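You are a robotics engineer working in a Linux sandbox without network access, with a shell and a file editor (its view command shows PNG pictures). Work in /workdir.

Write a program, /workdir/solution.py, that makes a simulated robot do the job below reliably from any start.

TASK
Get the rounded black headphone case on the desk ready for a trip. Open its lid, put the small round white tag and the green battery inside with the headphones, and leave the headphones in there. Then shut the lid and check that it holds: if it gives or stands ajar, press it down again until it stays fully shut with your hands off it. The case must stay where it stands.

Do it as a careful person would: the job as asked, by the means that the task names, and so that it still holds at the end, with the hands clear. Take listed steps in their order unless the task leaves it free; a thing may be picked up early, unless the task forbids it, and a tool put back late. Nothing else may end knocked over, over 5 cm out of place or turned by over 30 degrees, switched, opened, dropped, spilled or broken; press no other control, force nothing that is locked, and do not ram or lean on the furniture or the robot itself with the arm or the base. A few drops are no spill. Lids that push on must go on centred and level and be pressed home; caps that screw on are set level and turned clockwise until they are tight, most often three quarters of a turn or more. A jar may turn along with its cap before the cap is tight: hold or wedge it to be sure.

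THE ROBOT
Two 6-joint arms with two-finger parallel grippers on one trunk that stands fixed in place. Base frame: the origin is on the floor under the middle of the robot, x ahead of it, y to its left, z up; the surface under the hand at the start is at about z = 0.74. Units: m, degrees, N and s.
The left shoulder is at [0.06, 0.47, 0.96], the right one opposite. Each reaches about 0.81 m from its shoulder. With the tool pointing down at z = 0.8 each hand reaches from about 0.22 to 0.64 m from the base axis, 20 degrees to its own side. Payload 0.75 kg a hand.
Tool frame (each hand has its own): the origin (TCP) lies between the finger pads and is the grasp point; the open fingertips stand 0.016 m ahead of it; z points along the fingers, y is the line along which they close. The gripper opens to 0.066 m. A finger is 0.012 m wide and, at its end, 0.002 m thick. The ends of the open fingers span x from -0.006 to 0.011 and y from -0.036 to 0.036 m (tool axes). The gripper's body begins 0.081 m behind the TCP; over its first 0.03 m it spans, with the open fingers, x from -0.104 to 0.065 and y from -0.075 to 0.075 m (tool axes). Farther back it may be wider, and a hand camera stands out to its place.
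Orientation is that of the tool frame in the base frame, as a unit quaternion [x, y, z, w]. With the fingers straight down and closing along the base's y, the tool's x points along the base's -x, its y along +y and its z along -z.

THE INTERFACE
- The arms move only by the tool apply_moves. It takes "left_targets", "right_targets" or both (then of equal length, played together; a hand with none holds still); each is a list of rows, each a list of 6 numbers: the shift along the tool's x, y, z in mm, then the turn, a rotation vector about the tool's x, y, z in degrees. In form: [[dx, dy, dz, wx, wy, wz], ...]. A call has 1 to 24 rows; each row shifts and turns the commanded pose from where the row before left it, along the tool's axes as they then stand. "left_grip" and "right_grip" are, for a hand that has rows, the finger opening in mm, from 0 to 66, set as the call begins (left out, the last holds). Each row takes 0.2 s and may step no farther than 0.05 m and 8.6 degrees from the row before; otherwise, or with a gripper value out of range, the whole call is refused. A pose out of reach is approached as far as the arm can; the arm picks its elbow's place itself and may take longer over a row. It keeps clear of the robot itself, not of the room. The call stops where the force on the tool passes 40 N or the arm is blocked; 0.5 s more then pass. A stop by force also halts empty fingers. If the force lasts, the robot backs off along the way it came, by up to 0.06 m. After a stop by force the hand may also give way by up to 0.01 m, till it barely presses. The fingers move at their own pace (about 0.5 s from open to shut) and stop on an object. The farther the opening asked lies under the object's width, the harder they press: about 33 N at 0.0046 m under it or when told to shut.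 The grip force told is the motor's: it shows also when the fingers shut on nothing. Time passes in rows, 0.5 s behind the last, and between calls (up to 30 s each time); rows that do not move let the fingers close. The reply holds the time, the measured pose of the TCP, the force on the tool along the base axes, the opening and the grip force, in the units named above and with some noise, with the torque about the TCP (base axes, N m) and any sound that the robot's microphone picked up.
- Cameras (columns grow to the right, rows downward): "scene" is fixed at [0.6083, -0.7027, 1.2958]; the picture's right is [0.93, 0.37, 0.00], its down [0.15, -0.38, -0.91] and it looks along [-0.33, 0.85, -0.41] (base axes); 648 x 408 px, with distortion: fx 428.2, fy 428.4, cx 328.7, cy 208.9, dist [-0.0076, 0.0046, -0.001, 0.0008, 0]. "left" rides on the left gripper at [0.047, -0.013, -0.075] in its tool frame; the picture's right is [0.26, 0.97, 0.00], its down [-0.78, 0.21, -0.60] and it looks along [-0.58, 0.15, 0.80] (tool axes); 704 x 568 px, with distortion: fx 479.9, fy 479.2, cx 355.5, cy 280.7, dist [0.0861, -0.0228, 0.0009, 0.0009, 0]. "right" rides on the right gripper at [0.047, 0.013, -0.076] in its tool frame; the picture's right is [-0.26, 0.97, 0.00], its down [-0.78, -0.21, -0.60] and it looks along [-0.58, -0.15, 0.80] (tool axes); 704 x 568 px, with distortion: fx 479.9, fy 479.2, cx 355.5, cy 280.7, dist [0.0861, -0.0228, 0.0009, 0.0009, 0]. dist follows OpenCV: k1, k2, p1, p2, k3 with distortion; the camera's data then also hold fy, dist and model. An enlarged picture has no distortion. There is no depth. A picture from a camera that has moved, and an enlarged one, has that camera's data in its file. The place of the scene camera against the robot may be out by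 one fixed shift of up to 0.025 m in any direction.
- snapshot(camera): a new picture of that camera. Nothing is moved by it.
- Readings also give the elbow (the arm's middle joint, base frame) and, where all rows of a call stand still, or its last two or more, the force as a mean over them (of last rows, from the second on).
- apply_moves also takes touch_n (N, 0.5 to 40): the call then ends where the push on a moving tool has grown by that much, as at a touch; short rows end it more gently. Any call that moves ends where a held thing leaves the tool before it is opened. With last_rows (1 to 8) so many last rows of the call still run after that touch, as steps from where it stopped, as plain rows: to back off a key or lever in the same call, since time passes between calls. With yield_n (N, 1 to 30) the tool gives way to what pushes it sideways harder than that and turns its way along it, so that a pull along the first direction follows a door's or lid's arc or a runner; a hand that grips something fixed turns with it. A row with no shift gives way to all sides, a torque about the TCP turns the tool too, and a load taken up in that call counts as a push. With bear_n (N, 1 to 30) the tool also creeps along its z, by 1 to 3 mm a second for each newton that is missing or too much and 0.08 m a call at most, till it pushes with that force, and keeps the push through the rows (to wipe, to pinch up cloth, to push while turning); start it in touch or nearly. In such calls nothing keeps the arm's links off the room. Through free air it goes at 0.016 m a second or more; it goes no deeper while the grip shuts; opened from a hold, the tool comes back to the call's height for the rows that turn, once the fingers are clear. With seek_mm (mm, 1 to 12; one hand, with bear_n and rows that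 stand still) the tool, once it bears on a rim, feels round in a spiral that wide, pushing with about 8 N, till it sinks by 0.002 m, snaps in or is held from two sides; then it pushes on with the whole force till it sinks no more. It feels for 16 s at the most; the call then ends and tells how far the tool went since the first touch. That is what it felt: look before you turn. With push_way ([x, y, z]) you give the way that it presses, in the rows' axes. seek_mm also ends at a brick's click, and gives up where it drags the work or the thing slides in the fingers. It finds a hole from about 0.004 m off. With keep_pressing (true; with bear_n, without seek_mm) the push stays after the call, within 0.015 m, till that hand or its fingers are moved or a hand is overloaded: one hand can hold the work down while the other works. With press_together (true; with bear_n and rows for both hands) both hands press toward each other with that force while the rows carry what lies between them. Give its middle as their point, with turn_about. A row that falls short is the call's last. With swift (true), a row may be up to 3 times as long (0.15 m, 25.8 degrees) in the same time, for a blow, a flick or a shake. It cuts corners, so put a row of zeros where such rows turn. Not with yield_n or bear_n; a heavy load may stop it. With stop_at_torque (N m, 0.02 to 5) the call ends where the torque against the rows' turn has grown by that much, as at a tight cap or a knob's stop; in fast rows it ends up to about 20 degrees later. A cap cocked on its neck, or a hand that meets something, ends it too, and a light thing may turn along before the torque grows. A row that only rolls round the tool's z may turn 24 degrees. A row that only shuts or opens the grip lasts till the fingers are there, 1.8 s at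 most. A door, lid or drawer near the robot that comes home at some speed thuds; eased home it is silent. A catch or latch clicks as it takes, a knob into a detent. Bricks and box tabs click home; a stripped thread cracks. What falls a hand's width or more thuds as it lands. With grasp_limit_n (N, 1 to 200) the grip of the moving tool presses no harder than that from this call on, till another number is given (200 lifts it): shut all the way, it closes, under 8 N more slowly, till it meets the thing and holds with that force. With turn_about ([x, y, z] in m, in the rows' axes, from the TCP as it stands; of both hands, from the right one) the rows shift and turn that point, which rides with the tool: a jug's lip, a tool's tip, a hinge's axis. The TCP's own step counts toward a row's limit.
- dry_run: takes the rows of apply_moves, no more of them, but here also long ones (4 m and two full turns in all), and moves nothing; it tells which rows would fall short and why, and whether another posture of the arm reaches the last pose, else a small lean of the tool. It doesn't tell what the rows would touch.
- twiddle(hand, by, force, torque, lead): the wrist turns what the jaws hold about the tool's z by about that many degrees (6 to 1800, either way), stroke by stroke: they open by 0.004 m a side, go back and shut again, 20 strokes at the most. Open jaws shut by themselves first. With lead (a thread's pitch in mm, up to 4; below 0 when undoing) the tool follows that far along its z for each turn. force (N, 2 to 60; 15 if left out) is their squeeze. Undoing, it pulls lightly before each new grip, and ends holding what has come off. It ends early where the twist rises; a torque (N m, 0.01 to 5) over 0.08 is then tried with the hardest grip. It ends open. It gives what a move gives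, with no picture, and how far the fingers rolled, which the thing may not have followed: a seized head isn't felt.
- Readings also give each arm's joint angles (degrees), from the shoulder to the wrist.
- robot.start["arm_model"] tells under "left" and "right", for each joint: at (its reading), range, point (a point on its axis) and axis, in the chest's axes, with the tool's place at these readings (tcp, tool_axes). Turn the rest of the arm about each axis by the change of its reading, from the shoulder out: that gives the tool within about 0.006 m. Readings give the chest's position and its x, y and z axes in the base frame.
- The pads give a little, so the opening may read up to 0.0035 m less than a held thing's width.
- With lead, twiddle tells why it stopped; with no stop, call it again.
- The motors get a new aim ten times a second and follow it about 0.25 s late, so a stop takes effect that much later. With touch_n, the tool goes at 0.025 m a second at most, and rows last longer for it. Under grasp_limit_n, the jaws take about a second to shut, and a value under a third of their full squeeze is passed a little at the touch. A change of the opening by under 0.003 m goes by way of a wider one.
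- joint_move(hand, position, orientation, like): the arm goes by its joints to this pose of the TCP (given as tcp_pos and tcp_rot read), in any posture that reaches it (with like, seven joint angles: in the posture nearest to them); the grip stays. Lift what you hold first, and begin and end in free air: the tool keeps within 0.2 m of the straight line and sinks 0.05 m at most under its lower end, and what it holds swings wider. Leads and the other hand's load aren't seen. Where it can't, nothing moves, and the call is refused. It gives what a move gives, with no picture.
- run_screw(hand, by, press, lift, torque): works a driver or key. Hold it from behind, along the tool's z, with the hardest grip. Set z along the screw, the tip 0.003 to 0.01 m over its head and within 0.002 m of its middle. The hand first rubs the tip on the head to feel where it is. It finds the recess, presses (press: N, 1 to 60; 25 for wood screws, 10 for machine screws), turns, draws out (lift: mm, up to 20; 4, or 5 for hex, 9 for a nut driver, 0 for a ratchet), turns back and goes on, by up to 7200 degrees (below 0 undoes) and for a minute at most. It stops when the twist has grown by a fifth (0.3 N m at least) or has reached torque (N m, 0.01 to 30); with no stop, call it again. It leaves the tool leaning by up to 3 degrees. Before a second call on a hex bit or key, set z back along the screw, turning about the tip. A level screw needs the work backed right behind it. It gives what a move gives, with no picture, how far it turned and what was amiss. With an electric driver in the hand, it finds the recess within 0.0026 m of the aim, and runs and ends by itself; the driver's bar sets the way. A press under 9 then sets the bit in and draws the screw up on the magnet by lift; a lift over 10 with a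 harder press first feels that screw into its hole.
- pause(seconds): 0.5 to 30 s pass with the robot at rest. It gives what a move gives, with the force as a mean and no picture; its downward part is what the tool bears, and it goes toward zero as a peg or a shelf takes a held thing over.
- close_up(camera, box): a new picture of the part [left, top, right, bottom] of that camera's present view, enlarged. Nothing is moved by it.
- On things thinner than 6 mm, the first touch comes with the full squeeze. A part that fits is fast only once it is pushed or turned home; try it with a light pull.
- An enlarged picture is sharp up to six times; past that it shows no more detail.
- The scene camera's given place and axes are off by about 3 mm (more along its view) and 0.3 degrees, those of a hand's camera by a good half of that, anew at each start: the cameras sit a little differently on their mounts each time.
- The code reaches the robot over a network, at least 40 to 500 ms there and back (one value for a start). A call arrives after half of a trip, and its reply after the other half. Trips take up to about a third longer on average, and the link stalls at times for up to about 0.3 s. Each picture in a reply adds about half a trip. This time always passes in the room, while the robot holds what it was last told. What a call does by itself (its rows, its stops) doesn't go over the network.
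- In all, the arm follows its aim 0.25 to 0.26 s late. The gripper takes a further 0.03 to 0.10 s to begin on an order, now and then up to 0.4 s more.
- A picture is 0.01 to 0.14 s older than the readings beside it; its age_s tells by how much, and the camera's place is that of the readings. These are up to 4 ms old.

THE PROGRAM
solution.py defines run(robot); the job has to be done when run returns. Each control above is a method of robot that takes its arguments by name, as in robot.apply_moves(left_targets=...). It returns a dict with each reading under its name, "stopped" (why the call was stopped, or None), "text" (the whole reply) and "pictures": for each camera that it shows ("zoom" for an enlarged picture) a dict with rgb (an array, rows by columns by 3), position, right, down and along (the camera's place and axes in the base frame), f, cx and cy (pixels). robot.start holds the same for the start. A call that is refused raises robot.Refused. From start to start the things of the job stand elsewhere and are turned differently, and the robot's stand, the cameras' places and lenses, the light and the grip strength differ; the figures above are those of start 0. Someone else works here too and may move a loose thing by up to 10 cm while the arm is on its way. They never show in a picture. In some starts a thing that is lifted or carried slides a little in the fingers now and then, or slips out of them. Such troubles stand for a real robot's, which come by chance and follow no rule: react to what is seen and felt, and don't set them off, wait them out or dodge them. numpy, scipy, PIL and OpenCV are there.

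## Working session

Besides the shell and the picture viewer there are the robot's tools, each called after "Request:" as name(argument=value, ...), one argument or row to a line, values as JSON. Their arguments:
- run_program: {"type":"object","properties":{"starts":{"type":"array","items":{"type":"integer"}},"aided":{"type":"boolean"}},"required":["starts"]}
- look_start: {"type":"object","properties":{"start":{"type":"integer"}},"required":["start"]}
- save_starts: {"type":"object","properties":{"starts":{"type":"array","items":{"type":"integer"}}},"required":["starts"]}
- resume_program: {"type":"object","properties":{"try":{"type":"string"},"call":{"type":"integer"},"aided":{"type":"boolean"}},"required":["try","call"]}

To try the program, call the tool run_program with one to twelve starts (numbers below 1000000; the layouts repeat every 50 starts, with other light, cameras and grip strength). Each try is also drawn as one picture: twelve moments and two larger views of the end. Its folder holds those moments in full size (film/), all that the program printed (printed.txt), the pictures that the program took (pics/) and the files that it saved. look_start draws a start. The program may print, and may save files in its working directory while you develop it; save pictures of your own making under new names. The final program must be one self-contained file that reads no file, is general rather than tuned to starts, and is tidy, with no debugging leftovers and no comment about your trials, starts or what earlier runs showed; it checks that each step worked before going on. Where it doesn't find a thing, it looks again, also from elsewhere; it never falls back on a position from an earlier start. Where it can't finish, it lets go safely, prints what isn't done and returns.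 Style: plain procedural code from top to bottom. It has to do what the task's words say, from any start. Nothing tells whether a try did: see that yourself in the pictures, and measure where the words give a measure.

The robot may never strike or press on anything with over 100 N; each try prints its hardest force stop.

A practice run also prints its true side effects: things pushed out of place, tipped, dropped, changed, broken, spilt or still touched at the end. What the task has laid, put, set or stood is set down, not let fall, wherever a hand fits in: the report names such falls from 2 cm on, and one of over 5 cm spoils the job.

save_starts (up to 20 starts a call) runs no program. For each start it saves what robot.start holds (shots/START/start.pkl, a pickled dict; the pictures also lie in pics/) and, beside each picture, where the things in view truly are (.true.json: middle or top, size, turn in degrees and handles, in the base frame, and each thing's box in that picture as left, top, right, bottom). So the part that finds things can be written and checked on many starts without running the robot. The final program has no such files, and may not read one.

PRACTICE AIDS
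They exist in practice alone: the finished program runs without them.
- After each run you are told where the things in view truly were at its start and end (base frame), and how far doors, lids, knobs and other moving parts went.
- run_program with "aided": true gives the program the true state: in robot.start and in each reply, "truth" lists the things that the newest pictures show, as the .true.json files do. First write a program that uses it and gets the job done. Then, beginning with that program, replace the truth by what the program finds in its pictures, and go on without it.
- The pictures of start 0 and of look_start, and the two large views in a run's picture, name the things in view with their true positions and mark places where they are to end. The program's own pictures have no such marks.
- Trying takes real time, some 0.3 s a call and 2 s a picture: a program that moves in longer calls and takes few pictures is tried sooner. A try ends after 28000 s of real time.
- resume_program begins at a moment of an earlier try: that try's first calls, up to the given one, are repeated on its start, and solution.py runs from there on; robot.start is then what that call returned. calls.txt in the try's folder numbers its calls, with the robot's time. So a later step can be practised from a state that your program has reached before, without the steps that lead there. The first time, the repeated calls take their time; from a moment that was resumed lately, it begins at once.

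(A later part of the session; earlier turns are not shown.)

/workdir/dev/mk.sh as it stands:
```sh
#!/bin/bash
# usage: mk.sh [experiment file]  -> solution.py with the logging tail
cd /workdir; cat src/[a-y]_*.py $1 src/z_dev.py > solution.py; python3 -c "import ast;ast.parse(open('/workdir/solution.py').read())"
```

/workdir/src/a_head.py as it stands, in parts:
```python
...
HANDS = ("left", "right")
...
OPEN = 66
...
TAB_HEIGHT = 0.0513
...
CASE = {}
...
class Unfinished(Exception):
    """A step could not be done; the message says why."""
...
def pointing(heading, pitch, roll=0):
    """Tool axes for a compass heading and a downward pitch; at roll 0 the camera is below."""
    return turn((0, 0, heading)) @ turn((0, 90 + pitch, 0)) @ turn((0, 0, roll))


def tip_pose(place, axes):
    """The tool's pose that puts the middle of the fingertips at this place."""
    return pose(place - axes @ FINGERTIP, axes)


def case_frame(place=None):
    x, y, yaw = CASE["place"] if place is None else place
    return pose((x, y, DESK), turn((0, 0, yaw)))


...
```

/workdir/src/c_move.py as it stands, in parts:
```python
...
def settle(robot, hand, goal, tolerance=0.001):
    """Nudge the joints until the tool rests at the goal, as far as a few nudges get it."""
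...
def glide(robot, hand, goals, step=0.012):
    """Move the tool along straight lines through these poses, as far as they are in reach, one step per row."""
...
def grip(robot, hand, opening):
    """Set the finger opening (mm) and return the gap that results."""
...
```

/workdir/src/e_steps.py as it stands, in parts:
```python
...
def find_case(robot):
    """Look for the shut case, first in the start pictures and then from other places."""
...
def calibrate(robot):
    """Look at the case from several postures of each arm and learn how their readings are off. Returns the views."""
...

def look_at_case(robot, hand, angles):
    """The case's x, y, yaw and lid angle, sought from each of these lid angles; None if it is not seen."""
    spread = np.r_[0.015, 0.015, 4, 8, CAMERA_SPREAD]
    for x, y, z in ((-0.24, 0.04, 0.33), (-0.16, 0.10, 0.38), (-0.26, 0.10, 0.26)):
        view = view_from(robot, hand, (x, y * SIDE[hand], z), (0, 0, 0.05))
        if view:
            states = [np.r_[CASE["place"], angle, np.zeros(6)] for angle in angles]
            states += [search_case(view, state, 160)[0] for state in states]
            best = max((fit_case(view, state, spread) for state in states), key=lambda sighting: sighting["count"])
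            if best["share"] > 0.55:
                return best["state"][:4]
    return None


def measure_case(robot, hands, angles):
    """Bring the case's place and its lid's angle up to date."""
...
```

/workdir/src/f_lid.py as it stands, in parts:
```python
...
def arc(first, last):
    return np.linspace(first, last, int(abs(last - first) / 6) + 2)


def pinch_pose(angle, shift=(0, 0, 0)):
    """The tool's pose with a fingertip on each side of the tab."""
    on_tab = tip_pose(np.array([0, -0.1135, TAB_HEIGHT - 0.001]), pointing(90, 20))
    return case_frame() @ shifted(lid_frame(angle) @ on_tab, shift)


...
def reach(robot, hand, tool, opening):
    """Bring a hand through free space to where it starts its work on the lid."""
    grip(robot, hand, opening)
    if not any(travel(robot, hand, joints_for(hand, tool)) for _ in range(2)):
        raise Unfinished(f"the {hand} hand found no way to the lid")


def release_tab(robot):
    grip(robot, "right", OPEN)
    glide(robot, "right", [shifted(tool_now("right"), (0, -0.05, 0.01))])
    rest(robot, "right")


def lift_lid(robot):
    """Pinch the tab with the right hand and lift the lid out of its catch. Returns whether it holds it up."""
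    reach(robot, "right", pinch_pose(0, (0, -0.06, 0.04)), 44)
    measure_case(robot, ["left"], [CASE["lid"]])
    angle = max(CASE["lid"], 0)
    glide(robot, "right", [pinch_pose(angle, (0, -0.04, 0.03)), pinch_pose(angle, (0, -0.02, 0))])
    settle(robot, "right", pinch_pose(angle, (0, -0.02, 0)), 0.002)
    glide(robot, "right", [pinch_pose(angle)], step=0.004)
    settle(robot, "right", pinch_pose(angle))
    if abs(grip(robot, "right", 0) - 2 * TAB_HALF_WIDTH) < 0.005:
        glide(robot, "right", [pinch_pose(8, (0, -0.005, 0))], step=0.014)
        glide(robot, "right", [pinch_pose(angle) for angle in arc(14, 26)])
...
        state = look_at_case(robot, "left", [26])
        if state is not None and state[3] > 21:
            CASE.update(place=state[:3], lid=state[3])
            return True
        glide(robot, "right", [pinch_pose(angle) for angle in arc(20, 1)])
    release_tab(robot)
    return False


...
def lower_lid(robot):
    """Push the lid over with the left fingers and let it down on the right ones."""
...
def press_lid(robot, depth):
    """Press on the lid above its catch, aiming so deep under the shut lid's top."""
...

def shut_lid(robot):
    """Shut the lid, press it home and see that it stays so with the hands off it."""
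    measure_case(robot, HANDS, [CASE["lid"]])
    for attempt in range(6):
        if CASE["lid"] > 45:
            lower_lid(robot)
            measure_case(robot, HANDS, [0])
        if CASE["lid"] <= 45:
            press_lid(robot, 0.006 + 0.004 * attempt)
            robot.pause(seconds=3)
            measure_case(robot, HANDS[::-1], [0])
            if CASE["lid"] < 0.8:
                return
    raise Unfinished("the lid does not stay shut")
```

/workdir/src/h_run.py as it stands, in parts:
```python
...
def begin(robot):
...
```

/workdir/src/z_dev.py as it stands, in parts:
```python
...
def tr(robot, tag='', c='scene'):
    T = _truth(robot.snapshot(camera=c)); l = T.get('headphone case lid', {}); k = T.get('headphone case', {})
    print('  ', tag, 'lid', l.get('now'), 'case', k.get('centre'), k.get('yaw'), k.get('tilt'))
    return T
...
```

```bash
cd /workdir; python3 - <<'E'
p='src/e_steps.py';s=open(p).read()
s=s.replace('''def look_at_case(robot, hand, angles):
    """The case's x, y, yaw and lid angle, sought from each of these lid angles; None if it is not seen."""
    spread = np.r_[0.015, 0.015, 4, 8, CAMERA_SPREAD]
''','''def look_at_case(robot, hand, angles, may_tilt=False):
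    """The case's x, y, yaw and lid angle, sought from each of these lid angles; None if it is not seen."""
    spread = np.r_[0.015, 0.015, 4, 8, CAMERA_SPREAD * (10 if may_tilt else 1)]
''')
open(p,'w').write(s)
p='src/f_lid.py';s=open(p).read()
s=s.replace('''[pinch_pose(angle) for angle in arc(14, 26)])
        settle(robot, "right", pinch_pose(26), 0.0015)''','''[pinch_pose(angle, (0, -0.003, 0)) for angle in arc(14, 26)])
        settle(robot, "right", pinch_pose(26, (0, -0.003, 0)), 0.0015)''')
old=s[s.index('def shut_lid'):]
new='''def lid_gives(robot):
    """Lift the tab a little on shut fingertips, and see whether the lid comes up without the base."""
    def at_tab(back, height):
        return case_frame() @ tip_pose(np.array([0, -0.113 - back, TAB_HEIGHT + height]), pointing(90, 23))

    way_in = [at_tab(0.05, 0.02), at_tab(0.025, -0.018), at_tab(0, -0.018)]
    reach(robot, "right", way_in[0], 0)
    glide(robot, "right", way_in[1:], step=0.006)
    glide(robot, "right", [at_tab(0, -0.004)], step=0.003)
    settle(robot, "right", at_tab(0, -0.004), 0.002)
    state = look_at_case(robot, "left", [0], may_tilt=True)
    glide(robot, "right", way_in[::-1], step=0.004)
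    grip(robot, "right", OPEN)
    return state is None or state[3] > 1.5


def shut_lid(robot):
    """Shut the lid, press it home, try whether it holds and see that it stays shut with the hands off it."""
    measure_case(robot, HANDS, [CASE["lid"]])
    for depth in (0.006, 0.01, 0.014, 0.018, 0.022):
        if CASE["lid"] > 45:
            lower_lid(robot)
            measure_case(robot, HANDS, [0])
        if CASE["lid"] <= 45:
            press_lid(robot, depth)
            gives = lid_gives(robot)
            robot.pause(seconds=3)
            measure_case(robot, HANDS[::-1], [0])
            if not gives and CASE["lid"] < 0.8:
                return
    raise Unfinished("the lid does not stay shut")
'''
s=s.replace(old,new);open(p,'w').write(s)
E
cat > dev/x5.py <<'E'

def run(robot):
    begin(robot); find_case(robot); calibrate(robot)
    f = look_at_case
    def g(robot, hand, angles, may_tilt=False):
        r = f(robot, hand, angles, may_tilt)
        if may_tilt: tr(robot, f'est {None if r is None else r[3].round(1)}')
        return r
    globals()['look_at_case'] = g
    lid_gives(robot); tr(robot, 'after')
    measure_case(robot, HANDS, [0])
    lift_lid(robot)
    for a in (8, 5, 3.5, 2.5, 1.5):
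        glide(robot, 'right', [pinch_pose(a)], step=0.006); settle(robot, 'right', pinch_pose(a)); g(robot, 'left', [0], True)
    release_tab(robot); tr(robot, 'end')
E
dev/mk.sh dev/x5.py
```

```text
(no output)
```

Request:
run_program(
  starts=[7,12],
  aided=true,
)

```text
start 7: the program ran to its end; ended at 169 s after 122 calls; force stops 0; side effects: none; picture: runs/020_start7/film.png
truly, at the start (base frame, m): headphone case lid middle [0.511, -0.081, 0.816], turned to -0.0 degrees (shut 0.0, open 115.0); plastic token middle [0.345, -0.038, 0.742], turned 116.0 degrees; rechargeable battery middle [0.349, -0.1, 0.747], turned -89.0 degrees; laptop enter key middle [0.475, 0.237, 0.751], slid to -0.0 (shut 0.0, open 0.001); headphone case middle [0.51, -0.08, 0.763], turned 0.0 degrees; laptop lid middle [0.44, 0.355, 0.805], turned to 24.4 degrees (shut 0.0, open 130.0); curved monitor middle [0.715, -0.021, 1.043], turned to 0.0 degrees (shut -3.0, open 14.0)
truly, at the end (base frame, m): headphone case lid middle [0.517, -0.081, 0.816], turned to -0.0 degrees (shut 0.0, open 115.0); plastic token middle [0.345, -0.038, 0.742], turned 116.0 degrees; rechargeable battery middle [0.349, -0.1, 0.747], turned -89.0 degrees; headphone case middle [0.515, -0.081, 0.763], turned 1.0 degrees; drum volume knob middle [0.331, -0.586, 0.804], turned to 180.0 degrees (shut 0.0, open 270.0); left mouse button middle [0.429, -0.502, 0.768], slid to -0.0 (shut 0.0, open 0.001); curved monitor middle [0.715, -0.021, 1.043], turned to 0.0 degrees (shut -3.0, open 14.0); computer mouse middle [0.402, -0.516, 0.76], turned -89.0 degrees; drum swing knob middle [0.387, -0.583, 0.804], turned to 90.0 degrees (shut 0.0, open 270.0); laptop enter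 key middle [0.475, 0.237, 0.751], slid to -0.0 (shut 0.0, open 0.001); kick tune knob middle [0.379, -0.622, 0.8], turned to 135.0 degrees (shut 0.0, open 270.0); drum reverb knob middle [0.463, -0.588, 0.804], turned to 90.0 degrees (shut 0.0, open 270.0); kick decay knob middle [0.377, -0.648, 0.798], turned to 150.0 degrees (shut 0.0, open 270.0)
truly, parts that move: headphone case lid turns from 0 (shut) to 115 (open) degrees: -0 at the start, -0 to 26.2 on the way, -0 at the end; laptop enter key slides from 0 (shut) to 1 (open) mm: -0 at the start, -0 to -0 on the way, -0 at the end; laptop lid turns from 0 (shut) to 130 (open) degrees: 24.4 at the start, 24.4 to 24.4 on the way, 24.4 at the end; curved monitor turns from -3 (shut) to 14 (open) degrees: 0 at the start, 0 to 0 on the way, 0 at the end; laptop trackpad slides from 0 (shut) to 1 (open) mm: -0 at the start, -0 to -0 on the way, -0 at the end; laptop space bar slides from 0 (shut) to 1 (open) mm: -0 at the start, -0 to -0 on the way, -0 at the end; left mouse button slides from 0 (shut) to 1 (open) mm: -0 at the start, -0 to -0 on the way, -0 at the end; laptop power key slides from 0 (shut) to 1 (open) mm: -0 at the start, -0 to -0 on the way, -0 at the end
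   est 0.9 lid 0.6 case [0.512, -0.079, 0.767] 1.0 3
   after lid -0.0 case [0.512, -0.078, 0.763] 1.0 0
   est 7.6 lid 7.5 case [0.514, -0.08, 0.763] 1.0 0
   est 4.5 lid 4.4 case [0.513, -0.08, 0.763] 1.0 0
   est 3.0 lid 2.9 case [0.513, -0.081, 0.763] 1.0 0
   est 2.2 lid 2.1 case [0.514, -0.08, 0.763] 1.0 0
   est 0.8 lid 0.6 case [0.515, -0.08, 0.764] 1.0 1
   end lid -0.0 case [0.515, -0.081, 0.763] 1.0 0

start 12: the program ran to its end; ended at 151 s after 111 calls; force stops 0; side effects: none; picture: runs/020_start12/film.png
truly, at the start (base frame, m): headphone case lid middle [0.561, -0.031, 0.816], turned to -0.0 degrees (shut 0.0, open 115.0); plastic token middle [0.321, 0.033, 0.742], turned -131.0 degrees; rechargeable battery middle [0.402, -0.115, 0.747], turned -120.0 degrees
truly, at the end (base frame, m): headphone case lid middle [0.564, -0.028, 0.816], turned to -0.0 degrees (shut 0.0, open 115.0); plastic token middle [0.321, 0.033, 0.742], turned -131.0 degrees; rechargeable battery middle [0.402, -0.115, 0.747], turned -120.0 degrees; headphone case middle [0.563, -0.027, 0.763], turned 2.0 degrees; drum power switch middle [0.371, -0.569, 0.797], slid to 0.0 (shut 0.0, open 0.016); computer mouse middle [0.452, -0.466, 0.76], turned -89.0 degrees; left mouse button middle [0.479, -0.452, 0.768], slid to -0.0 (shut 0.0, open 0.001); curved monitor middle [0.765, 0.029, 1.043], turned to 0.0 degrees (shut -3.0, open 14.0); mouse wheel middle [0.484, -0.466, 0.763], turned to -0.0 degrees (shut 0.0, open 360.0); right mouse button middle [0.48, -0.482, 0.767], slid to -0.0 (shut 0.0, open 0.001); laptop enter key middle [0.525, 0.287, 0.751], slid to -0.0 (shut 0.0, open 0.001); drum voice button middle [0.361, -0.613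, 0.791], slid to -0.0 (shut 0.0, open 0.002); drum mute button middle [0.389, -0.615, 0.791], slid to -0.0 (shut 0.0, open 0.002); drum reverb knob middle [0.513, -0.538, 0.804], turned to 90.0 degrees (shut 0.0, open 270.0); snare decay knob middle [0.456, -0.6, 0.798], turned to 150.0 degrees (shut 0.0, open 270.0); drum load button middle [0.359, -0.641, 0.788], slid to -0.0 (shut 0.0, open 0.002)
truly, parts that move: headphone case lid turns from 0 (shut) to 115 (open) degrees: -0 at the start, -0 to 25.4 on the way, -0 at the end; laptop trackpad slides from 0 (shut) to 1 (open) mm: -0 at the start, -0 to -0 on the way, -0 at the end; laptop lid turns from 0 (shut) to 130 (open) degrees: 24.4 at the start, 24.4 to 24.4 on the way, 24.4 at the end; laptop enter key slides from 0 (shut) to 1 (open) mm: -0 at the start, -0 to -0 on the way, -0 at the end; curved monitor turns from -3 (shut) to 14 (open) degrees: 0 at the start, 0 to 0 on the way, 0 at the end; monitor input button slides from 0 (shut) to 2 (open) mm: -0 at the start, -0 to -0 on the way, -0 at the end; laptop power key slides from 0 (shut) to 1 (open) mm: -0 at the start, -0 to -0 on the way, -0 at the end; laptop space bar slides from 0 (shut) to 1 (open) mm: -0 at the start, -0 to -0 on the way, -0 at the end
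   est 0.6 lid 0.5 case [0.562, -0.029, 0.766] 1.0 2
   after lid -0.0 case [0.562, -0.027, 0.763] 1.0 0
   est 7.8 lid 7.7 case [0.563, -0.027, 0.763] 2.0 0
   est 4.4 lid 4.4 case [0.562, -0.027, 0.763] 2.0 0
   est 2.0 lid 1.9 case [0.562, -0.028, 0.763] 1.0 0
   est 0.9 lid 0.7 case [0.563, -0.027, 0.764] 2.0 1
   est 0.8 lid 0.7 case [0.563, -0.027, 0.764] 2.0 1
   end lid -0.0 case [0.563, -0.027, 0.763] 2.0 0
```

```bash
cd /workdir; wc -l src/*.py; cat dev/mk.sh; cat dev/tr.sh; cat src/a_head.py src/b_room.py
```

```text
  176 src/a_head.py
   78 src/b_room.py
  136 src/c_move.py
  254 src/d_see.py
   74 src/e_steps.py
  157 src/f_lid.py
  311 src/g_things.py
   36 src/h_run.py
   49 src/z_dev.py
 1271 total
#!/bin/bash
# usage: mk.sh [experiment file]  -> solution.py with the logging tail
cd /workdir; cat src/[a-y]_*.py $1 src/z_dev.py > solution.py; python3 -c "import ast;ast.parse(open('/workdir/solution.py').read())"
#!/bin/bash
cd /workdir/runs; n=$1; shift
for d in ${n}_start*; do echo "== $d $(grep solve_cal $d/trace.txt | tail -1 | sed 's/.*\[//')"; grep -v "solve_cal\|look_at_case\|locate.*True_\|pick True\|heard: click" $d/trace.txt | sed 's/array//g;s/np\.//g;s/  */ /g;s/follow_thing/f/;s/plan_carry/P/;s/battery/bat/;s/ tip z / z/;s/grip 0.0/g/;s/^#[0-9]* f/f/;s/^#[0-9]* g/g/;s/[()]//g;s/ tilt//;s/; the commanded.*//' | tr '\n' ';'; echo; done
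"""Pack the headphone case: open it, put the tag and the battery in, shut it and check it.

Lengths are in metres and angles in degrees. A pose is a 4 x 4 matrix in the base frame.
The case's frame lies on the desk under its middle, with the hinge at +y and the tab at -y.
"""
from itertools import product

import cv2
import numpy as np
from scipy.ndimage import map_coordinates
from scipy.optimize import least_squares
from scipy.spatial.transform import Rotation

# The robot. Joint angles are those of the six joints that move.
HANDS = ("left", "right")
SIDE = {"left": 1, "right": -1}
MIRROR = {"left": np.array([-1, 1, 1, -1, 1, -1]), "right": np.ones(6)}
JOINT_LOW = np.array([-170, -98, 8, -168, -99, -168])
JOINT_HIGH = np.array([170, 67, 170, 168, 120, 168])
LAG_AHEAD = np.array([0.15, 0.25, 0.6, 0.25, 0.3, 0.2])
LAG_BEHIND = np.array([-0.15, -1.45, -0.45, -0.3, -0.4, -0.2])
WRIST_REACH = 0.596
WRIST_TO_TCP = 0.1997
FINGERTIP = np.array([0.003, 0, 0.016])
OPEN = 66
CAMERA_SPREAD = np.array([0.0012, 0.0012, 0.0012, 0.25, 0.25, 0.25])  # of a calibrated camera's pose

# The desk and the case.
DESK = 0.74
HALF_SIZE = np.array([0.0823, 0.1071])
CORNER = 0.0455
SEAM = 0.046
HEIGHT = 0.0908
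ROUNDING = np.array([0.0217, 0.0245])
HINGE = np.array([0, 0.108, SEAM])
TAB_HALF_WIDTH = 0.0135
TAB_END = -0.1227
TAB_HEIGHT = 0.0513
FLOOR = 0.004
LID_STOP = 115
POCKET = np.array([0, 0.025, FLOOR])  # the free floor inside the headband

# The things to pack: length, width and height as they lie.
SIZES = {"tag": (0.027, 0.027, 0.005), "battery": (0.05, 0.014, 0.014)}
CLEAR_OF_ALL = 36  # a finger opening (mm) in which neither of them can stay wedged
EASY = 6.5  # the highest cost of a carry that still counts as easy

# What is known so far; run() fills these.
ARMS = {}
CASE = {}
THINGS = {}


class Unfinished(Exception):
    """A step could not be done; the message says why."""


# ---------------------------------------------------------------- geometry

def turn(vector):
    """The matrix of a rotation vector."""
    return cv2.Rodrigues(np.radians(np.asarray(vector, float)))[0]


def turn_vector(matrix):
    return Rotation.from_matrix(matrix).as_rotvec(degrees=True)


def pose(place=(0, 0, 0), axes=np.eye(3)):
    result = np.eye(4)
    result[:3, :3], result[:3, 3] = axes, place
    return result


def transform(frame, points):
    return np.asarray(points) @ frame[:3, :3].T + frame[:3, 3]


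def unit(vectors):
    return vectors / (np.linalg.norm(vectors, axis=-1, keepdims=True) + 1e-12)


def shifted(frame, shift):
    return pose(frame[:3, 3] + shift, frame[:3, :3])


def pointing(heading, pitch, roll=0):
    """Tool axes for a compass heading and a downward pitch; at roll 0 the camera is below."""
    return turn((0, 0, heading)) @ turn((0, 90 + pitch, 0)) @ turn((0, 0, roll))


def tip_pose(place, axes):
    """The tool's pose that puts the middle of the fingertips at this place."""
    return pose(place - axes @ FINGERTIP, axes)


def case_frame(place=None):
    x, y, yaw = CASE["place"] if place is None else place
    return pose((x, y, DESK), turn((0, 0, yaw)))


def lid_frame(angle):
    """Takes points of the shut lid to where they are at this opening, in the case's frame."""
    axes = turn((-angle, 0, 0))
    return pose(HINGE - axes @ HINGE, axes)


# ---------------------------------------------------------------- kinematics

def shoulder(hand):
    return np.array([0.06, 0.47 * SIDE[hand], 0.96])


def bearing(hand, place):
    """The compass heading from a shoulder to a place."""
    x, y = (place - shoulder(hand))[:2]
    return np.degrees(np.arctan2(y, x))


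def arm_shape(hand, joints):
    """The elbow's place and the tool's pose."""
    q = joints * MIRROR[hand]
    upper = turn((0, 0, q[0])) @ turn((0, q[1], 0))
    elbow = shoulder(hand) + upper @ (0.06, 0, 0.3)
    fore = upper @ turn((0, q[2] - 90, 0))
    axes = fore @ turn((q[3], 0, 0)) @ turn((0, q[4], 0)) @ turn((q[5], 0, 0)) @ turn((0, 90, 0))
    return elbow, pose(elbow + 0.3 * fore[:, 0] + WRIST_TO_TCP * axes[:, 2], axes)


def tool_pose(hand, joints):
    return arm_shape(hand, joints)[1]


def joints_for(hand, tool):
    """Joint angles for a tool pose with the wrist bent downward, or None if there are none."""
    wrist = tool[:3, 3] - WRIST_TO_TCP * tool[:3, 2] - shoulder(hand)
    span, upper, bend = np.linalg.norm(wrist), np.hypot(0.06, 0.3), np.arctan2(0.06, 0.3)
    if not 0.15 < span < WRIST_REACH:
        return None
    at_elbow = np.arccos((span ** 2 - upper ** 2 - 0.09) / (0.6 * upper))
    at_shoulder = np.arccos((span ** 2 + upper ** 2 - 0.09) / (2 * span * upper))
    q = np.degrees([np.arctan2(wrist[1], wrist[0]),
                    np.arccos(wrist[2] / span) - at_shoulder - bend, at_elbow + bend])
    rest = (turn((0, 0, q[0])) @ turn((0, q[1] + q[2] - 90, 0))).T @ tool[:3, :3] @ turn((0, -90, 0))
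    q = np.r_[q, np.degrees([np.arctan2(rest[1, 0], -rest[2, 0]), np.arccos(np.clip(rest[0, 0], -1, 1)),
                             np.arctan2(rest[0, 1], rest[0, 2])])] * MIRROR[hand]
    return q if np.all((q > JOINT_LOW) & (q < JOINT_HIGH)) and q[4] > 10 else None


def strain(joints):
    """How awkward a posture is: a low shoulder, a stretched elbow, a straight wrist or much twist."""
    return (max(joints[1] - 62, 0) / 10 + max(60 - joints[2], 0) / 25 + max(28 - joints[4], 0) / 15
            + (abs(joints[3]) + abs(joints[5])) / 250 + max(np.abs(joints[3:]).max() - 145, 0) / 15)


def joints_now(hand):
    return ARMS[hand]["read"] + ARMS[hand]["offset"]


def tool_now(hand):
    return tool_pose(hand, joints_now(hand))


def poses_between(first, last, step, turn_step):
    """Evenly spaced poses after the first, up to the last."""
    shift = last[:3, 3] - first[:3, 3]
    swing = turn_vector(first[:3, :3].T @ last[:3, :3])
    count = int(max(np.linalg.norm(shift) / step, np.linalg.norm(swing) / turn_step)) + 1
    return [pose(first[:3, 3] + share * shift, first[:3, :3] @ turn(share * swing))
            for share in np.arange(1, count + 1) / count]


def joints_between(first, last, step):
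    count = int(np.max(np.abs(last - first) / (step * np.array([1, 1, 1, 2, 2, 2.5])))) + 1
    return list(np.linspace(first, last, count + 1)[1:])


# ---------------------------------------------------------------- free space

def finger_points(opening):
    """Points on the fingers' edges in the tool frame, at this opening (mm)."""
    back = np.array([0, 0.007, 0.014, 0.022, 0.03, 0.04, 0.05, 0.065, 0.08])
    inner = np.full_like(back, opening / 2000)
    return np.vstack([np.c_[x, sign * y, FINGERTIP[2] - back] for x, y, sign in product(
        (-0.002 - 0.21 * back, 0.008 + 0.2 * back), (inner, inner + 0.002 + 0.45 * back), (-1, 1))])


def body_points():
    """Points on the gripper's rail, cameras and motor in the tool frame."""
    rail = product((-0.03, 0.035), np.linspace(-0.075, 0.075, 7), (-0.081, -0.111))
    cameras = product((-0.104, -0.07, 0.065), (-0.03, 0, 0.03), (-0.078, -0.111))
    back = product((-0.12, -0.04, 0.04), (-0.035, 0.035), (-0.15,))
    return np.array([*rail, *cameras, *back])


def box_distance(points, low, high):
    beyond = np.maximum(np.subtract(low, points), np.subtract(points, high))
    return np.linalg.norm(np.maximum(beyond, 0), axis=1) + np.minimum(beyond.max(axis=1), 0)


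def beyond_outline(points):
    """How far points in the case's frame lie outside its outline as seen from above."""
    return box_distance(points[:, :2], CORNER - HALF_SIZE, HALF_SIZE - CORNER) - CORNER


def block_distance(sideways, upward):
    """Distance from an upright block, given the distances from its side and from its top."""
    return box_distance(np.c_[sideways, upward], (-1, -1), (0, 0))


def shell_distance(points, upward):
    """Distance from one half of the case, taken as solid: the lid (1) or the base (-1)."""
    rise = (points[:, 2] - SEAM) * upward
    return np.maximum(block_distance(beyond_outline(points) + 0.02, rise - SEAM + 0.02) - 0.02, -rise)


def filling_distance(points):
    """Distance from the open base's wall, the headband and the ear cups."""
    x, y, z = points.T
    to_band = 0.042 - np.hypot(x, np.maximum(y - POCKET[1], 0))
    to_cups = np.hypot(np.abs(x) - 0.03, np.maximum(y + 0.038, 0)) - 0.029
    return np.min([block_distance(-beyond_outline(points) - 0.006, z - SEAM),
                   block_distance(to_band, z - 0.029), block_distance(to_cups, z - 0.037)], axis=0)


def room_distance(points):
    """Distance from the case, from what stands around it on the desk and from the robot's stand."""
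    local = transform(np.linalg.inv(case_frame()), points)
    base = np.maximum(shell_distance(local, -1), filling_distance(local))
    lid = shell_distance(transform(np.linalg.inv(lid_frame(CASE["lid"])), local), 1)
    around = points - np.r_[CASE["place"][:2], DESK]
    monitor = 0.15 - around[:, 0]
    laptop = np.maximum(box_distance(around, (-0.22, 0.27, -1), (1, 1, 0.125)),
                        np.minimum((around - (0.05, 0, 0.02)) @ (0.42, 0, 0.91), around[:, 2] - 0.05))
    mouse = box_distance(around, (-0.2, -1, -1), (1, -0.37, 0.06))
    stand = box_distance(points, (-1, -1, -1), (0.185, 1, 0.84))
    return np.min([base, lid, monitor, laptop, mouse, stand], axis=0)


def arm_room(hand, joints):
    """The least room around the forearm and the gripper's body."""
    elbow, tool = arm_shape(hand, joints)
    body = transform(tool, body_points())
    forearm = np.linspace(tool[:3, 3] - WRIST_TO_TCP * tool[:3, 2], elbow, 6)
    room = np.minimum(room_distance(np.vstack([forearm, body])), np.r_[forearm[:, 2], body[:, 2]] - DESK)
    return min(room[:6].min() - 0.045, room[6:].min())


def clearance(hand, joints):
    """The least room around the whole arm, with its fingers and what they hold."""
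    arm = ARMS[hand]
    fingers = transform(tool_pose(hand, joints), np.vstack([finger_points(arm["opening"]), *arm["load"]]))
    return min(arm_room(hand, joints), room_distance(fingers).min(), fingers[:, 2].min() - DESK)
```

```bash
cd /workdir; cat src/c_move.py src/d_see.py
```

```text
# ---------------------------------------------------------------- moving

def take_readings(reply):
    for hand in HANDS:
        ARMS[hand]["read"] = np.delete(np.array(reply[hand + "_joint angles"], float), 2)
        ARMS[hand]["gap"] = reply[hand + "_finger_gap"]


def send(robot, hand, aims, **options):
    """Command these joint angles, one row each. Returns whether the call ran to its end."""
    arm = ARMS[hand]
    rows, last = [], tool_pose(hand, arm["aim"])
    for aim in aims:
        for following in poses_between(last, tool_pose(hand, aim), 0.048, 8.4):
            step = np.linalg.inv(last) @ following
            rows.append([float(value) for value in (*step[:3, 3] * 1000, *turn_vector(step[:3, :3]))])
            last = following
    for first in range(0, len(rows), 24):
        reply = robot.apply_moves(**{hand + "_targets": rows[first:first + 24]}, **options)
        take_readings(reply)
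        if reply["stopped"]:
            arm["aim"] = arm["read"]
            return False
    arm["aim"] = aims[-1]
    return True


def drive(robot, hand, path):
    """Follow true joint angles, aiming beyond them by what each joint's friction holds back."""
    arm = ARMS[hand]
    last, lag, aims = joints_now(hand), arm["aim"] - arm["read"], []
    for joints in path:
        lag = np.clip(lag + 4 * (joints - last), LAG_BEHIND + arm["bias"], LAG_AHEAD + arm["bias"])
        aims.append(joints - arm["offset"] + lag)
        last = joints
    return send(robot, hand, aims)


def settle(robot, hand, goal, tolerance=0.001):
    """Nudge the joints until the tool rests at the goal, as far as a few nudges get it."""
    arm, joints = ARMS[hand], joints_for(hand, goal)
    for _ in range(5):
        if joints is None or np.linalg.norm(tool_now(hand)[:3, 3] - goal[:3, 3]) < tolerance:
            return
        error, lag = joints - joints_now(hand), arm["aim"] - arm["read"] - arm["bias"]
        lag = np.where(error > 0.12, np.maximum(lag, 0.5 * LAG_AHEAD), lag)
        lag = np.where(error < -0.12, np.minimum(lag, 0.7 * LAG_BEHIND), lag)
        if not send(robot, hand, [arm["read"] + error + arm["bias"] + np.clip(lag, -3, 2)] * 2):
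            return


def glide(robot, hand, goals, step=0.012):
    """Move the tool along straight lines through these poses, as far as they are in reach, one step per row."""
    path, last = [], tool_now(hand)
    for goal in goals:
        path += [joints_for(hand, between) for between in poses_between(last, goal, step, 400 * step)]
        last = goal
    path = [joints for joints in path if joints is not None]
    return bool(path) and drive(robot, hand, path)


def withdraw(robot, hand, distance):
    """Draw the fingers back along their length."""
    glide(robot, hand, [tool_now(hand) @ pose((0, 0, -distance))], step=0.008)


def ease_off(robot, hand):
    """Take half of the push off a tool that bears on something."""
    send(robot, hand, [(ARMS[hand]["aim"] + ARMS[hand]["read"]) / 2])


def grip(robot, hand, opening):
    """Set the finger opening (mm) and return the gap that results."""
    ARMS[hand].update(opening=opening, load=[])
    for _ in range(3):
        if send(robot, hand, [ARMS[hand]["aim"]] * 3, **{hand + "_grip": opening}):
            break
    return ARMS[hand]["gap"]


def rest_joints(hand):
    return joints_for(hand, pose((0.26, 0.31 * SIDE[hand], 1.06), pointing(0, 90)))


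def raised(hand, joints, height):
    """A posture above the given one and a little nearer to the shoulder."""
    tool = tool_pose(hand, joints)
    inward = unit(np.r_[(shoulder(hand) - tool[:3, 3])[:2], 0])
    for retreat in (0.2, 0.6, 1.0):
        result = joints_for(hand, shifted(tool, height * (retreat * inward + (0, 0, 1))))
        if result is not None:
            return result
    return joints


def route(hand, goal, step=3.5):
    """Joint angles that lead to the goal through free space, or None."""
    start = joints_now(hand)
    needed = min(0.025, *(clearance(hand, end) - 0.003 for end in (start, goal)))
    detours = [[]]
    for height in (0.04, 0.09, 0.16):
        up, down = raised(hand, start, height), raised(hand, goal, height)
        detours += [[up], [down], [up, down]]
    detours += [[rest_joints(hand)], [up, rest_joints(hand), down]]
    for detour in detours:
        stops = [start, *detour, goal]
        path = [joints for first, last in zip(stops, stops[1:]) for joints in joints_between(first, last, step)]
        if all(clearance(hand, joints) >= needed for joints in path):
            return path
    return None


def travel(robot, hand, goal, step=3.5):
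    """Go to these joint angles through free space. Returns whether the arm got there."""
    if goal is not None and np.abs(goal - joints_now(hand)).max() < 2:
        return True
    path = None if goal is None else route(hand, goal, step)
    if path is None or not drive(robot, hand, path):
        return False
    miss = goal - joints_now(hand)
    ARMS[hand]["bias"] = np.clip(ARMS[hand]["bias"] + 0.3 * np.clip(miss, -1, 1), -2, 2)
    return np.abs(miss).max() < 5


def rest(robot, hand):
    if np.abs(joints_now(hand) - rest_joints(hand)).max() > 8:
        travel(robot, hand, rest_joints(hand))


def make_way(robot, hand):
    """Send the other hand to its resting place, unless it has work in its fingers."""
    other = HANDS[1 - HANDS.index(hand)]
    if ARMS[other]["opening"] == OPEN:
        rest(robot, other)


# ---------------------------------------------------------------- pictures

def camera_mount(hand, shift=(0, 0, 0)):
    """A hand camera's pose in the tool frame."""
    right = unit(np.array([0.2562 * SIDE[hand], 0.9666, 0]))
    along = unit(np.array([-0.5773, 0.1531 * SIDE[hand], 0.8020]))
    down = unit(np.cross(along, right))
    return pose(np.add((0.0471, -0.0125 * SIDE[hand], -0.0755), shift), np.c_[right, down, np.cross(right, down)])


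def camera_pose(view, offset=None, mount=None):
    """Where the camera truly was, given the joints' zero offsets and the shift of its mount."""
    hand = view["hand"]
    offset = ARMS[hand]["offset"] if offset is None else offset
    mount = ARMS[hand]["mount"] if mount is None else mount
    return tool_pose(hand, view["read"] + offset) @ camera_mount(hand, mount)


def make_view(hand, picture):
    """An undistorted picture, with a mask of what the open fingers leave free."""
    rgb = np.ascontiguousarray(picture["rgb"][..., :3])
    height, width = rgb.shape[:2]
    lens = np.array([[picture["f"], 0, picture["cx"]], [0, picture.get("fy", picture["f"]), picture["cy"]], [0, 0, 1]])
    maps = cv2.initUndistortRectifyMap(lens, np.array(picture.get("dist", np.zeros(5)), float), None, lens,
                                       (width, height), cv2.CV_32FC1)
    free = np.ones((height, width), np.uint8)
    for finger in ([(-50, 405), (195, 190), (225, 190), (243, 245), (180, 580), (-50, 580)],
                   [(760, 110), (505, 100), (505, 185), (715, 545), (760, 545)]):
        cv2.fillPoly(free, [np.int32([(x if hand == "right" else 711 - x, y) for x, y in finger])], 0)
    free = cv2.erode(cv2.remap(free, *maps, cv2.INTER_NEAREST), np.ones((5, 5), np.uint8), borderValue=0)
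    rgb = cv2.remap(rgb, *maps, cv2.INTER_LINEAR)
    return {"hand": hand, "read": ARMS[hand]["read"], "lens": lens, "rgb": rgb, "free": free,
            "red": cv2.GaussianBlur(rgb[..., 0].astype(np.float32), (0, 0), 0.8)}


def take_view(robot, hand):
    send(robot, hand, [ARMS[hand]["aim"]])
    return make_view(hand, robot.snapshot(camera=hand)["pictures"][hand])


def to_pixels(view, points):
    """Pixels of points given in the camera's frame."""
    return (points / np.maximum(points[..., 2:], 0.01) @ view["lens"].T)[..., :2]


def on_level(view, pixels, height):
    """Where the rays through these pixels meet a level plane at this height over the desk."""
    camera = camera_pose(view)
    rays = np.insert(np.asarray(pixels, float), 2, 1, axis=-1) @ np.linalg.inv(view["lens"]).T @ camera[:3, :3].T
    return camera[:3, 3] + rays * (DESK + height - camera[2, 3]) / np.minimum(rays[..., 2:], -1e-3)


def viewpoint(hand, eye, target, camera_side):
    """Joint angles that put the camera at or near the eye, facing the target, on that side of the hand."""
    def frame(along, side):
        across = unit(np.cross(along, side))
        return np.c_[along, across, np.cross(along, across)]

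    mount = camera_mount(hand)
    for retreat in (0, 0.03, 0.06, 0.1):
        place = eye + retreat * (unit(shoulder(hand) - eye) + (0, 0, 0.4))
        axes = frame(unit(target - place), camera_side) @ frame(mount[:3, 2], (1, 0, 0)).T
        joints = joints_for(hand, pose(place - axes @ mount[:3, 3], axes))
        if joints is not None and clearance(hand, joints) > 0.03:
            return joints
    return None


def view_from(robot, hand, eye, target, camera_side=(-1, 0, 0)):
    """A picture from an eye toward a target, both in the case's frame; None if it is out of reach."""
    joints = viewpoint(hand, *transform(case_frame(), [eye, target]), camera_side)
    if joints is None:
        return None
    make_way(robot, hand)
    return take_view(robot, hand) if travel(robot, hand, joints) else None


def sample(image, pixels, order):
    return map_coordinates(image, [pixels[..., 1], pixels[..., 0]], order=order, mode="constant")


def find_edges(view, pixels, normals, reach):
    """The step from dark to bright along each normal: its pixel, whether there is one, whether it is in view."""
    steps = np.arange(-reach - 4, reach + 5.0)
    lines = pixels[:, None] + steps[None, :, None] * normals[:, None]
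    red, free = sample(view["red"], lines, 1), sample(view["free"], lines, 0) > 0
    level = np.log(red + 30)
    sharp = 1.5 * (level[:, 5:-3] - level[:, 3:-5])
    broad = (level[:, 7:-1] + level[:, 8:] - level[:, 1:-7] - level[:, :-8]) / 2
    score = np.minimum(sharp, broad) * (free[:, 8:] & free[:, :-8]) * (1 - 0.3 * np.abs(steps[4:-4]) / reach)
    near = np.clip(score.argmax(axis=1)[:, None] + np.arange(-2, 3), 0, score.shape[1] - 1)
    weights = np.maximum(np.take_along_axis(red[:, 5:-3] - red[:, 3:-5], near, axis=1), 0) ** 2 + 1e-9
    offsets = (weights * steps[4:-4][near]).sum(axis=1) / weights.sum(axis=1)
    in_view = free[:, len(steps) // 2]
    return pixels + offsets[:, None] * normals, (score.max(axis=1) > 0.2) & in_view, in_view


# ---------------------------------------------------------------- seeing the case

def ring(inset, height):
    angles = np.linspace(0, np.pi / 2, 5)
    corner = HALF_SIZE - CORNER + (CORNER - inset) * np.c_[np.cos(angles), np.sin(angles)]
    points = np.vstack([corner * signs for signs in ((1, 1), (-1, 1), (-1, -1), (1, -1))])
    return np.insert(points, 2, height, axis=1)


def case_parts():
    """The case as convex pieces: the corners of each, and whether it belongs to the lid."""
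    angles = np.linspace(0, np.pi / 2, 7)
    profile = ROUNDING * (1 - np.c_[np.cos(angles), np.sin(angles)])
    base = np.vstack([ring(inset, rise) for inset, rise in profile] + [ring(0, SEAM)])
    lid = np.vstack([ring(inset, HEIGHT - drop) for inset, drop in profile] + [ring(0, SEAM)])
    bead = np.vstack([ring(-0.0018, SEAM - 0.0035), ring(-0.0018, SEAM - 0.0005)])
    tab = np.array([(x, y, TAB_HEIGHT + z) for x in (-TAB_HALF_WIDTH, TAB_HALF_WIDTH)
                    for y in (TAB_END, -0.1) for z in (-0.002, 0.002)])
    return [(base, False), (bead, False), (lid, True), (bead + (0, 0, 0.004), True), (tab, True)]


def case_pixels(view, camera, state, points, on_lid):
    """Pixels of points on the case. The state: x, y, yaw, lid angle, the camera's shift and turn."""
    seen_from = np.linalg.inv(camera @ pose(state[4:7], turn(state[7:]))) @ case_frame(state[:3])
    points = np.where(np.reshape(on_lid, (-1, 1)), transform(lid_frame(state[3]), points), points)
    return to_pixels(view, transform(seen_from, points))


def case_outline(view, camera, state):
    """Points spread along the case's silhouette, whether each is on the lid, and its outward normal."""
    hulls = []
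    for points, on_lid in case_parts():
        pixels = case_pixels(view, camera, state, points, on_lid)
        order = cv2.convexHull(pixels.astype(np.float32), returnPoints=False)[:, 0]
        sides = np.roll(pixels[order], -1, axis=0) - pixels[order]
        hulls.append((points[order], on_lid, pixels[order], sides, unit(sides[:, ::-1] * (1, -1))))
    outline = []
    for index, (points, on_lid, _, sides, normals) in enumerate(hulls):
        ends = np.r_[0, np.cumsum(np.linalg.norm(sides, axis=1) + 1e-9)]
        spots = np.interp(np.arange(2, ends[-1], max(5, ends[-1] / 500)), ends, np.arange(len(ends)))
        side, share = spots.astype(int), spots[:, None] % 1
        spread = points[side] * (1 - share) + np.roll(points, -1, axis=0)[side] * share
        pixels = case_pixels(view, camera, state, spread, on_lid)
        outside = np.all([(pixels @ other[4].T - (other[2] * other[4]).sum(axis=1)).max(axis=1) > 0
                          for other in hulls[:index] + hulls[index + 1:]], axis=0)
        outline.append(np.c_[spread, np.full(len(side), on_lid), normals[side]][outside])
    outline = np.vstack(outline)
    return outline[:, :3], outline[:, 3] > 0, outline[:, 4:]


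def search_case(view, state, reach, count=1):
    """States with the case shifted to where its dark shape fits best, within so many pixels."""
    camera, pad = camera_pose(view), reach // 4
    bright = np.clip((view["red"] - 95) / 30, -1, 1) * view["free"]
    bright = cv2.resize(bright, None, fx=0.25, fy=0.25, interpolation=cv2.INTER_AREA)
    shape = np.zeros(np.add(bright.shape, 2 * pad), np.uint8)
    for points, on_lid in case_parts():
        corners = np.int32(np.round(case_pixels(view, camera, state, points, on_lid) / 4)) + pad
        cv2.fillConvexPoly(shape, cv2.convexHull(corners), 1)
    band = np.ones((9, 9), np.uint8)
    pattern = (cv2.dilate(shape, band) - 2.05 * shape + cv2.erode(shape, band)).astype(np.float32)
    score = cv2.matchTemplate(pattern, bright, cv2.TM_CCORR)
    middle = case_pixels(view, camera, state, np.array([(0, 0, SEAM)]), False)[0]
    states = []
    for _ in range(count):
        lowest, _, _, best = cv2.minMaxLoc(score)
        cv2.circle(score, best, 14, lowest, -1)
        states.append(np.r_[on_level(view, middle + 4 * (pad - np.array(best)), SEAM)[:2], state[2:]])
    return states


def fit_case(view, state, spread, reaches=(20, 14, 9, 6, 4, 3)):
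    """Refine a state on the picture's edges; spread is how far each of its numbers may be off."""
    camera, guess, nudges = camera_pose(view), state, 1e-3 * np.diag(spread)
    for reach in reaches:
        points, on_lid, normals = case_outline(view, camera, state)
        edges, found, in_view = find_edges(view, case_pixels(view, camera, state, points, on_lid), normals, reach)
        marks = points[found], on_lid[found], normals[found], edges[found]
        scale = max(1, reach / 3)
        for _ in range(3):
            misses = edge_misses(view, camera, state, marks)
            slopes = np.array([edge_misses(view, camera, state + nudge, marks) - misses for nudge in nudges]) * 1e3
            weighted = slopes / (4 * (scale ** 2 + misses ** 2))
            state = state - spread * np.linalg.solve(weighted @ slopes.T + np.eye(len(state)),
                                                     weighted @ misses + (state - guess) / spread)
    close = np.abs(edge_misses(view, camera, state, marks)) < 1.5
    return {"view": view, "state": state, "marks": [column[close] for column in marks],
            "count": close.sum(), "share": close.sum() / max(in_view.sum(), 50)}


def edge_misses(view, camera, state, marks):
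    points, on_lid, normals, edges = marks
    return ((case_pixels(view, camera, state, points, on_lid) - edges) * normals).sum(axis=1)


def rough_sighting(view, place=None):
    """The shut case as a camera of uncertain pose sees it: near a place, or anywhere in the picture."""
    reach, count = (320, 6) if place is None else (100, 2)
    if place is None:
        place = np.r_[on_level(view, view["lens"][:2, 2], SEAM)[:2], 0]
    spread = np.array([0.03, 0.03, 8, 1e-3, 0.01, 0.01, 0.01, 3, 3, 3])
    sightings = [fit_case(view, search_case(view, state, 40)[0], spread)
                 for state in search_case(view, np.r_[place, np.zeros(7)], reach, count)]
    return max(sightings, key=lambda sighting: sighting["share"])


# ---------------------------------------------------------------- calibration

def measure_mount(views):
    """How the camera sits shifted on its hand, from the fingers' outline in its own pictures."""
    hand = views[0]["hand"]
    view = dict(views[0], red=np.max([each["red"] for each in views], axis=0), free=np.ones_like(views[0]["free"]))
    corners = np.array([(-0.0062, 0.033, -0.004), (-0.002, 0.033, 0.016), (0.0079, 0.033, 0.016),
                        (0.0079, 0.035, 0.016), (0.0119, 0.0444, -0.004)])
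    sides = [(corners[index] * (1, sign, 1), corners[index + 1] * (1, sign, 1))[::sign]
             for sign in (-1, 1) for index in (0, 1, 3)]
    points = np.vstack([np.linspace(first, last, 12)[2:-2] for first, last in sides])
    ahead = points + np.repeat([0.01 * (last - first) for first, last in sides], 8, axis=0)

    def pixels(shift, spots):
        return to_pixels(view, transform(np.linalg.inv(camera_mount(hand, shift / 1000)), spots))

    shift = np.zeros(3)
    for reach in (20, 10, 4):
        normals = unit(pixels(shift, ahead) - pixels(shift, points))[:, ::-1] * (1, -1)
        edges, found, _ = find_edges(view, pixels(shift, points), normals, reach)
        shift = least_squares(lambda s: np.r_[((pixels(s, points) - edges) * normals).sum(axis=1)[found], s / 2],
                              shift, loss="soft_l1").x
    return shift / 1000


def solve_calibration(sightings, mounts):
    """Fit the joints' zero offsets and the case's place to all sightings. Returns the miss of each in pixels."""
    spread = np.array([2, 1, 1.5, 4, 2, 4, 0.0006, 0.0006, 0.0006])

    def split(numbers):
        return {hand: numbers[3 + 9 * index:12 + 9 * index] * spread for index, hand in enumerate(HANDS)}

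    def misses(numbers):
        errors, state, result = split(numbers), np.r_[numbers[:3], np.zeros(7)], []
        for sighting in sightings:
            view = sighting["view"]
            offset, mount = np.split(errors[view["hand"]], [6])
            camera = camera_pose(view, offset, mounts[view["hand"]] + mount)
            result.append(edge_misses(view, camera, state, sighting["marks"]))
        return result

    numbers = np.r_[CASE["place"], np.zeros(18)]
    for scale in (20, 1):
        numbers = least_squares(lambda n: np.r_[np.concatenate(misses(n)) / 2, n[3:]], numbers,
                                loss="soft_l1", f_scale=scale, x_scale="jac", max_nfev=30).x
    CASE["place"] = numbers[:3]
    for hand, errors in split(numbers).items():
        ARMS[hand]["offset"], ARMS[hand]["mount"] = errors[:6], mounts[hand] + errors[6:]
    return [np.median(np.abs(each)) for each in misses(numbers)]
```

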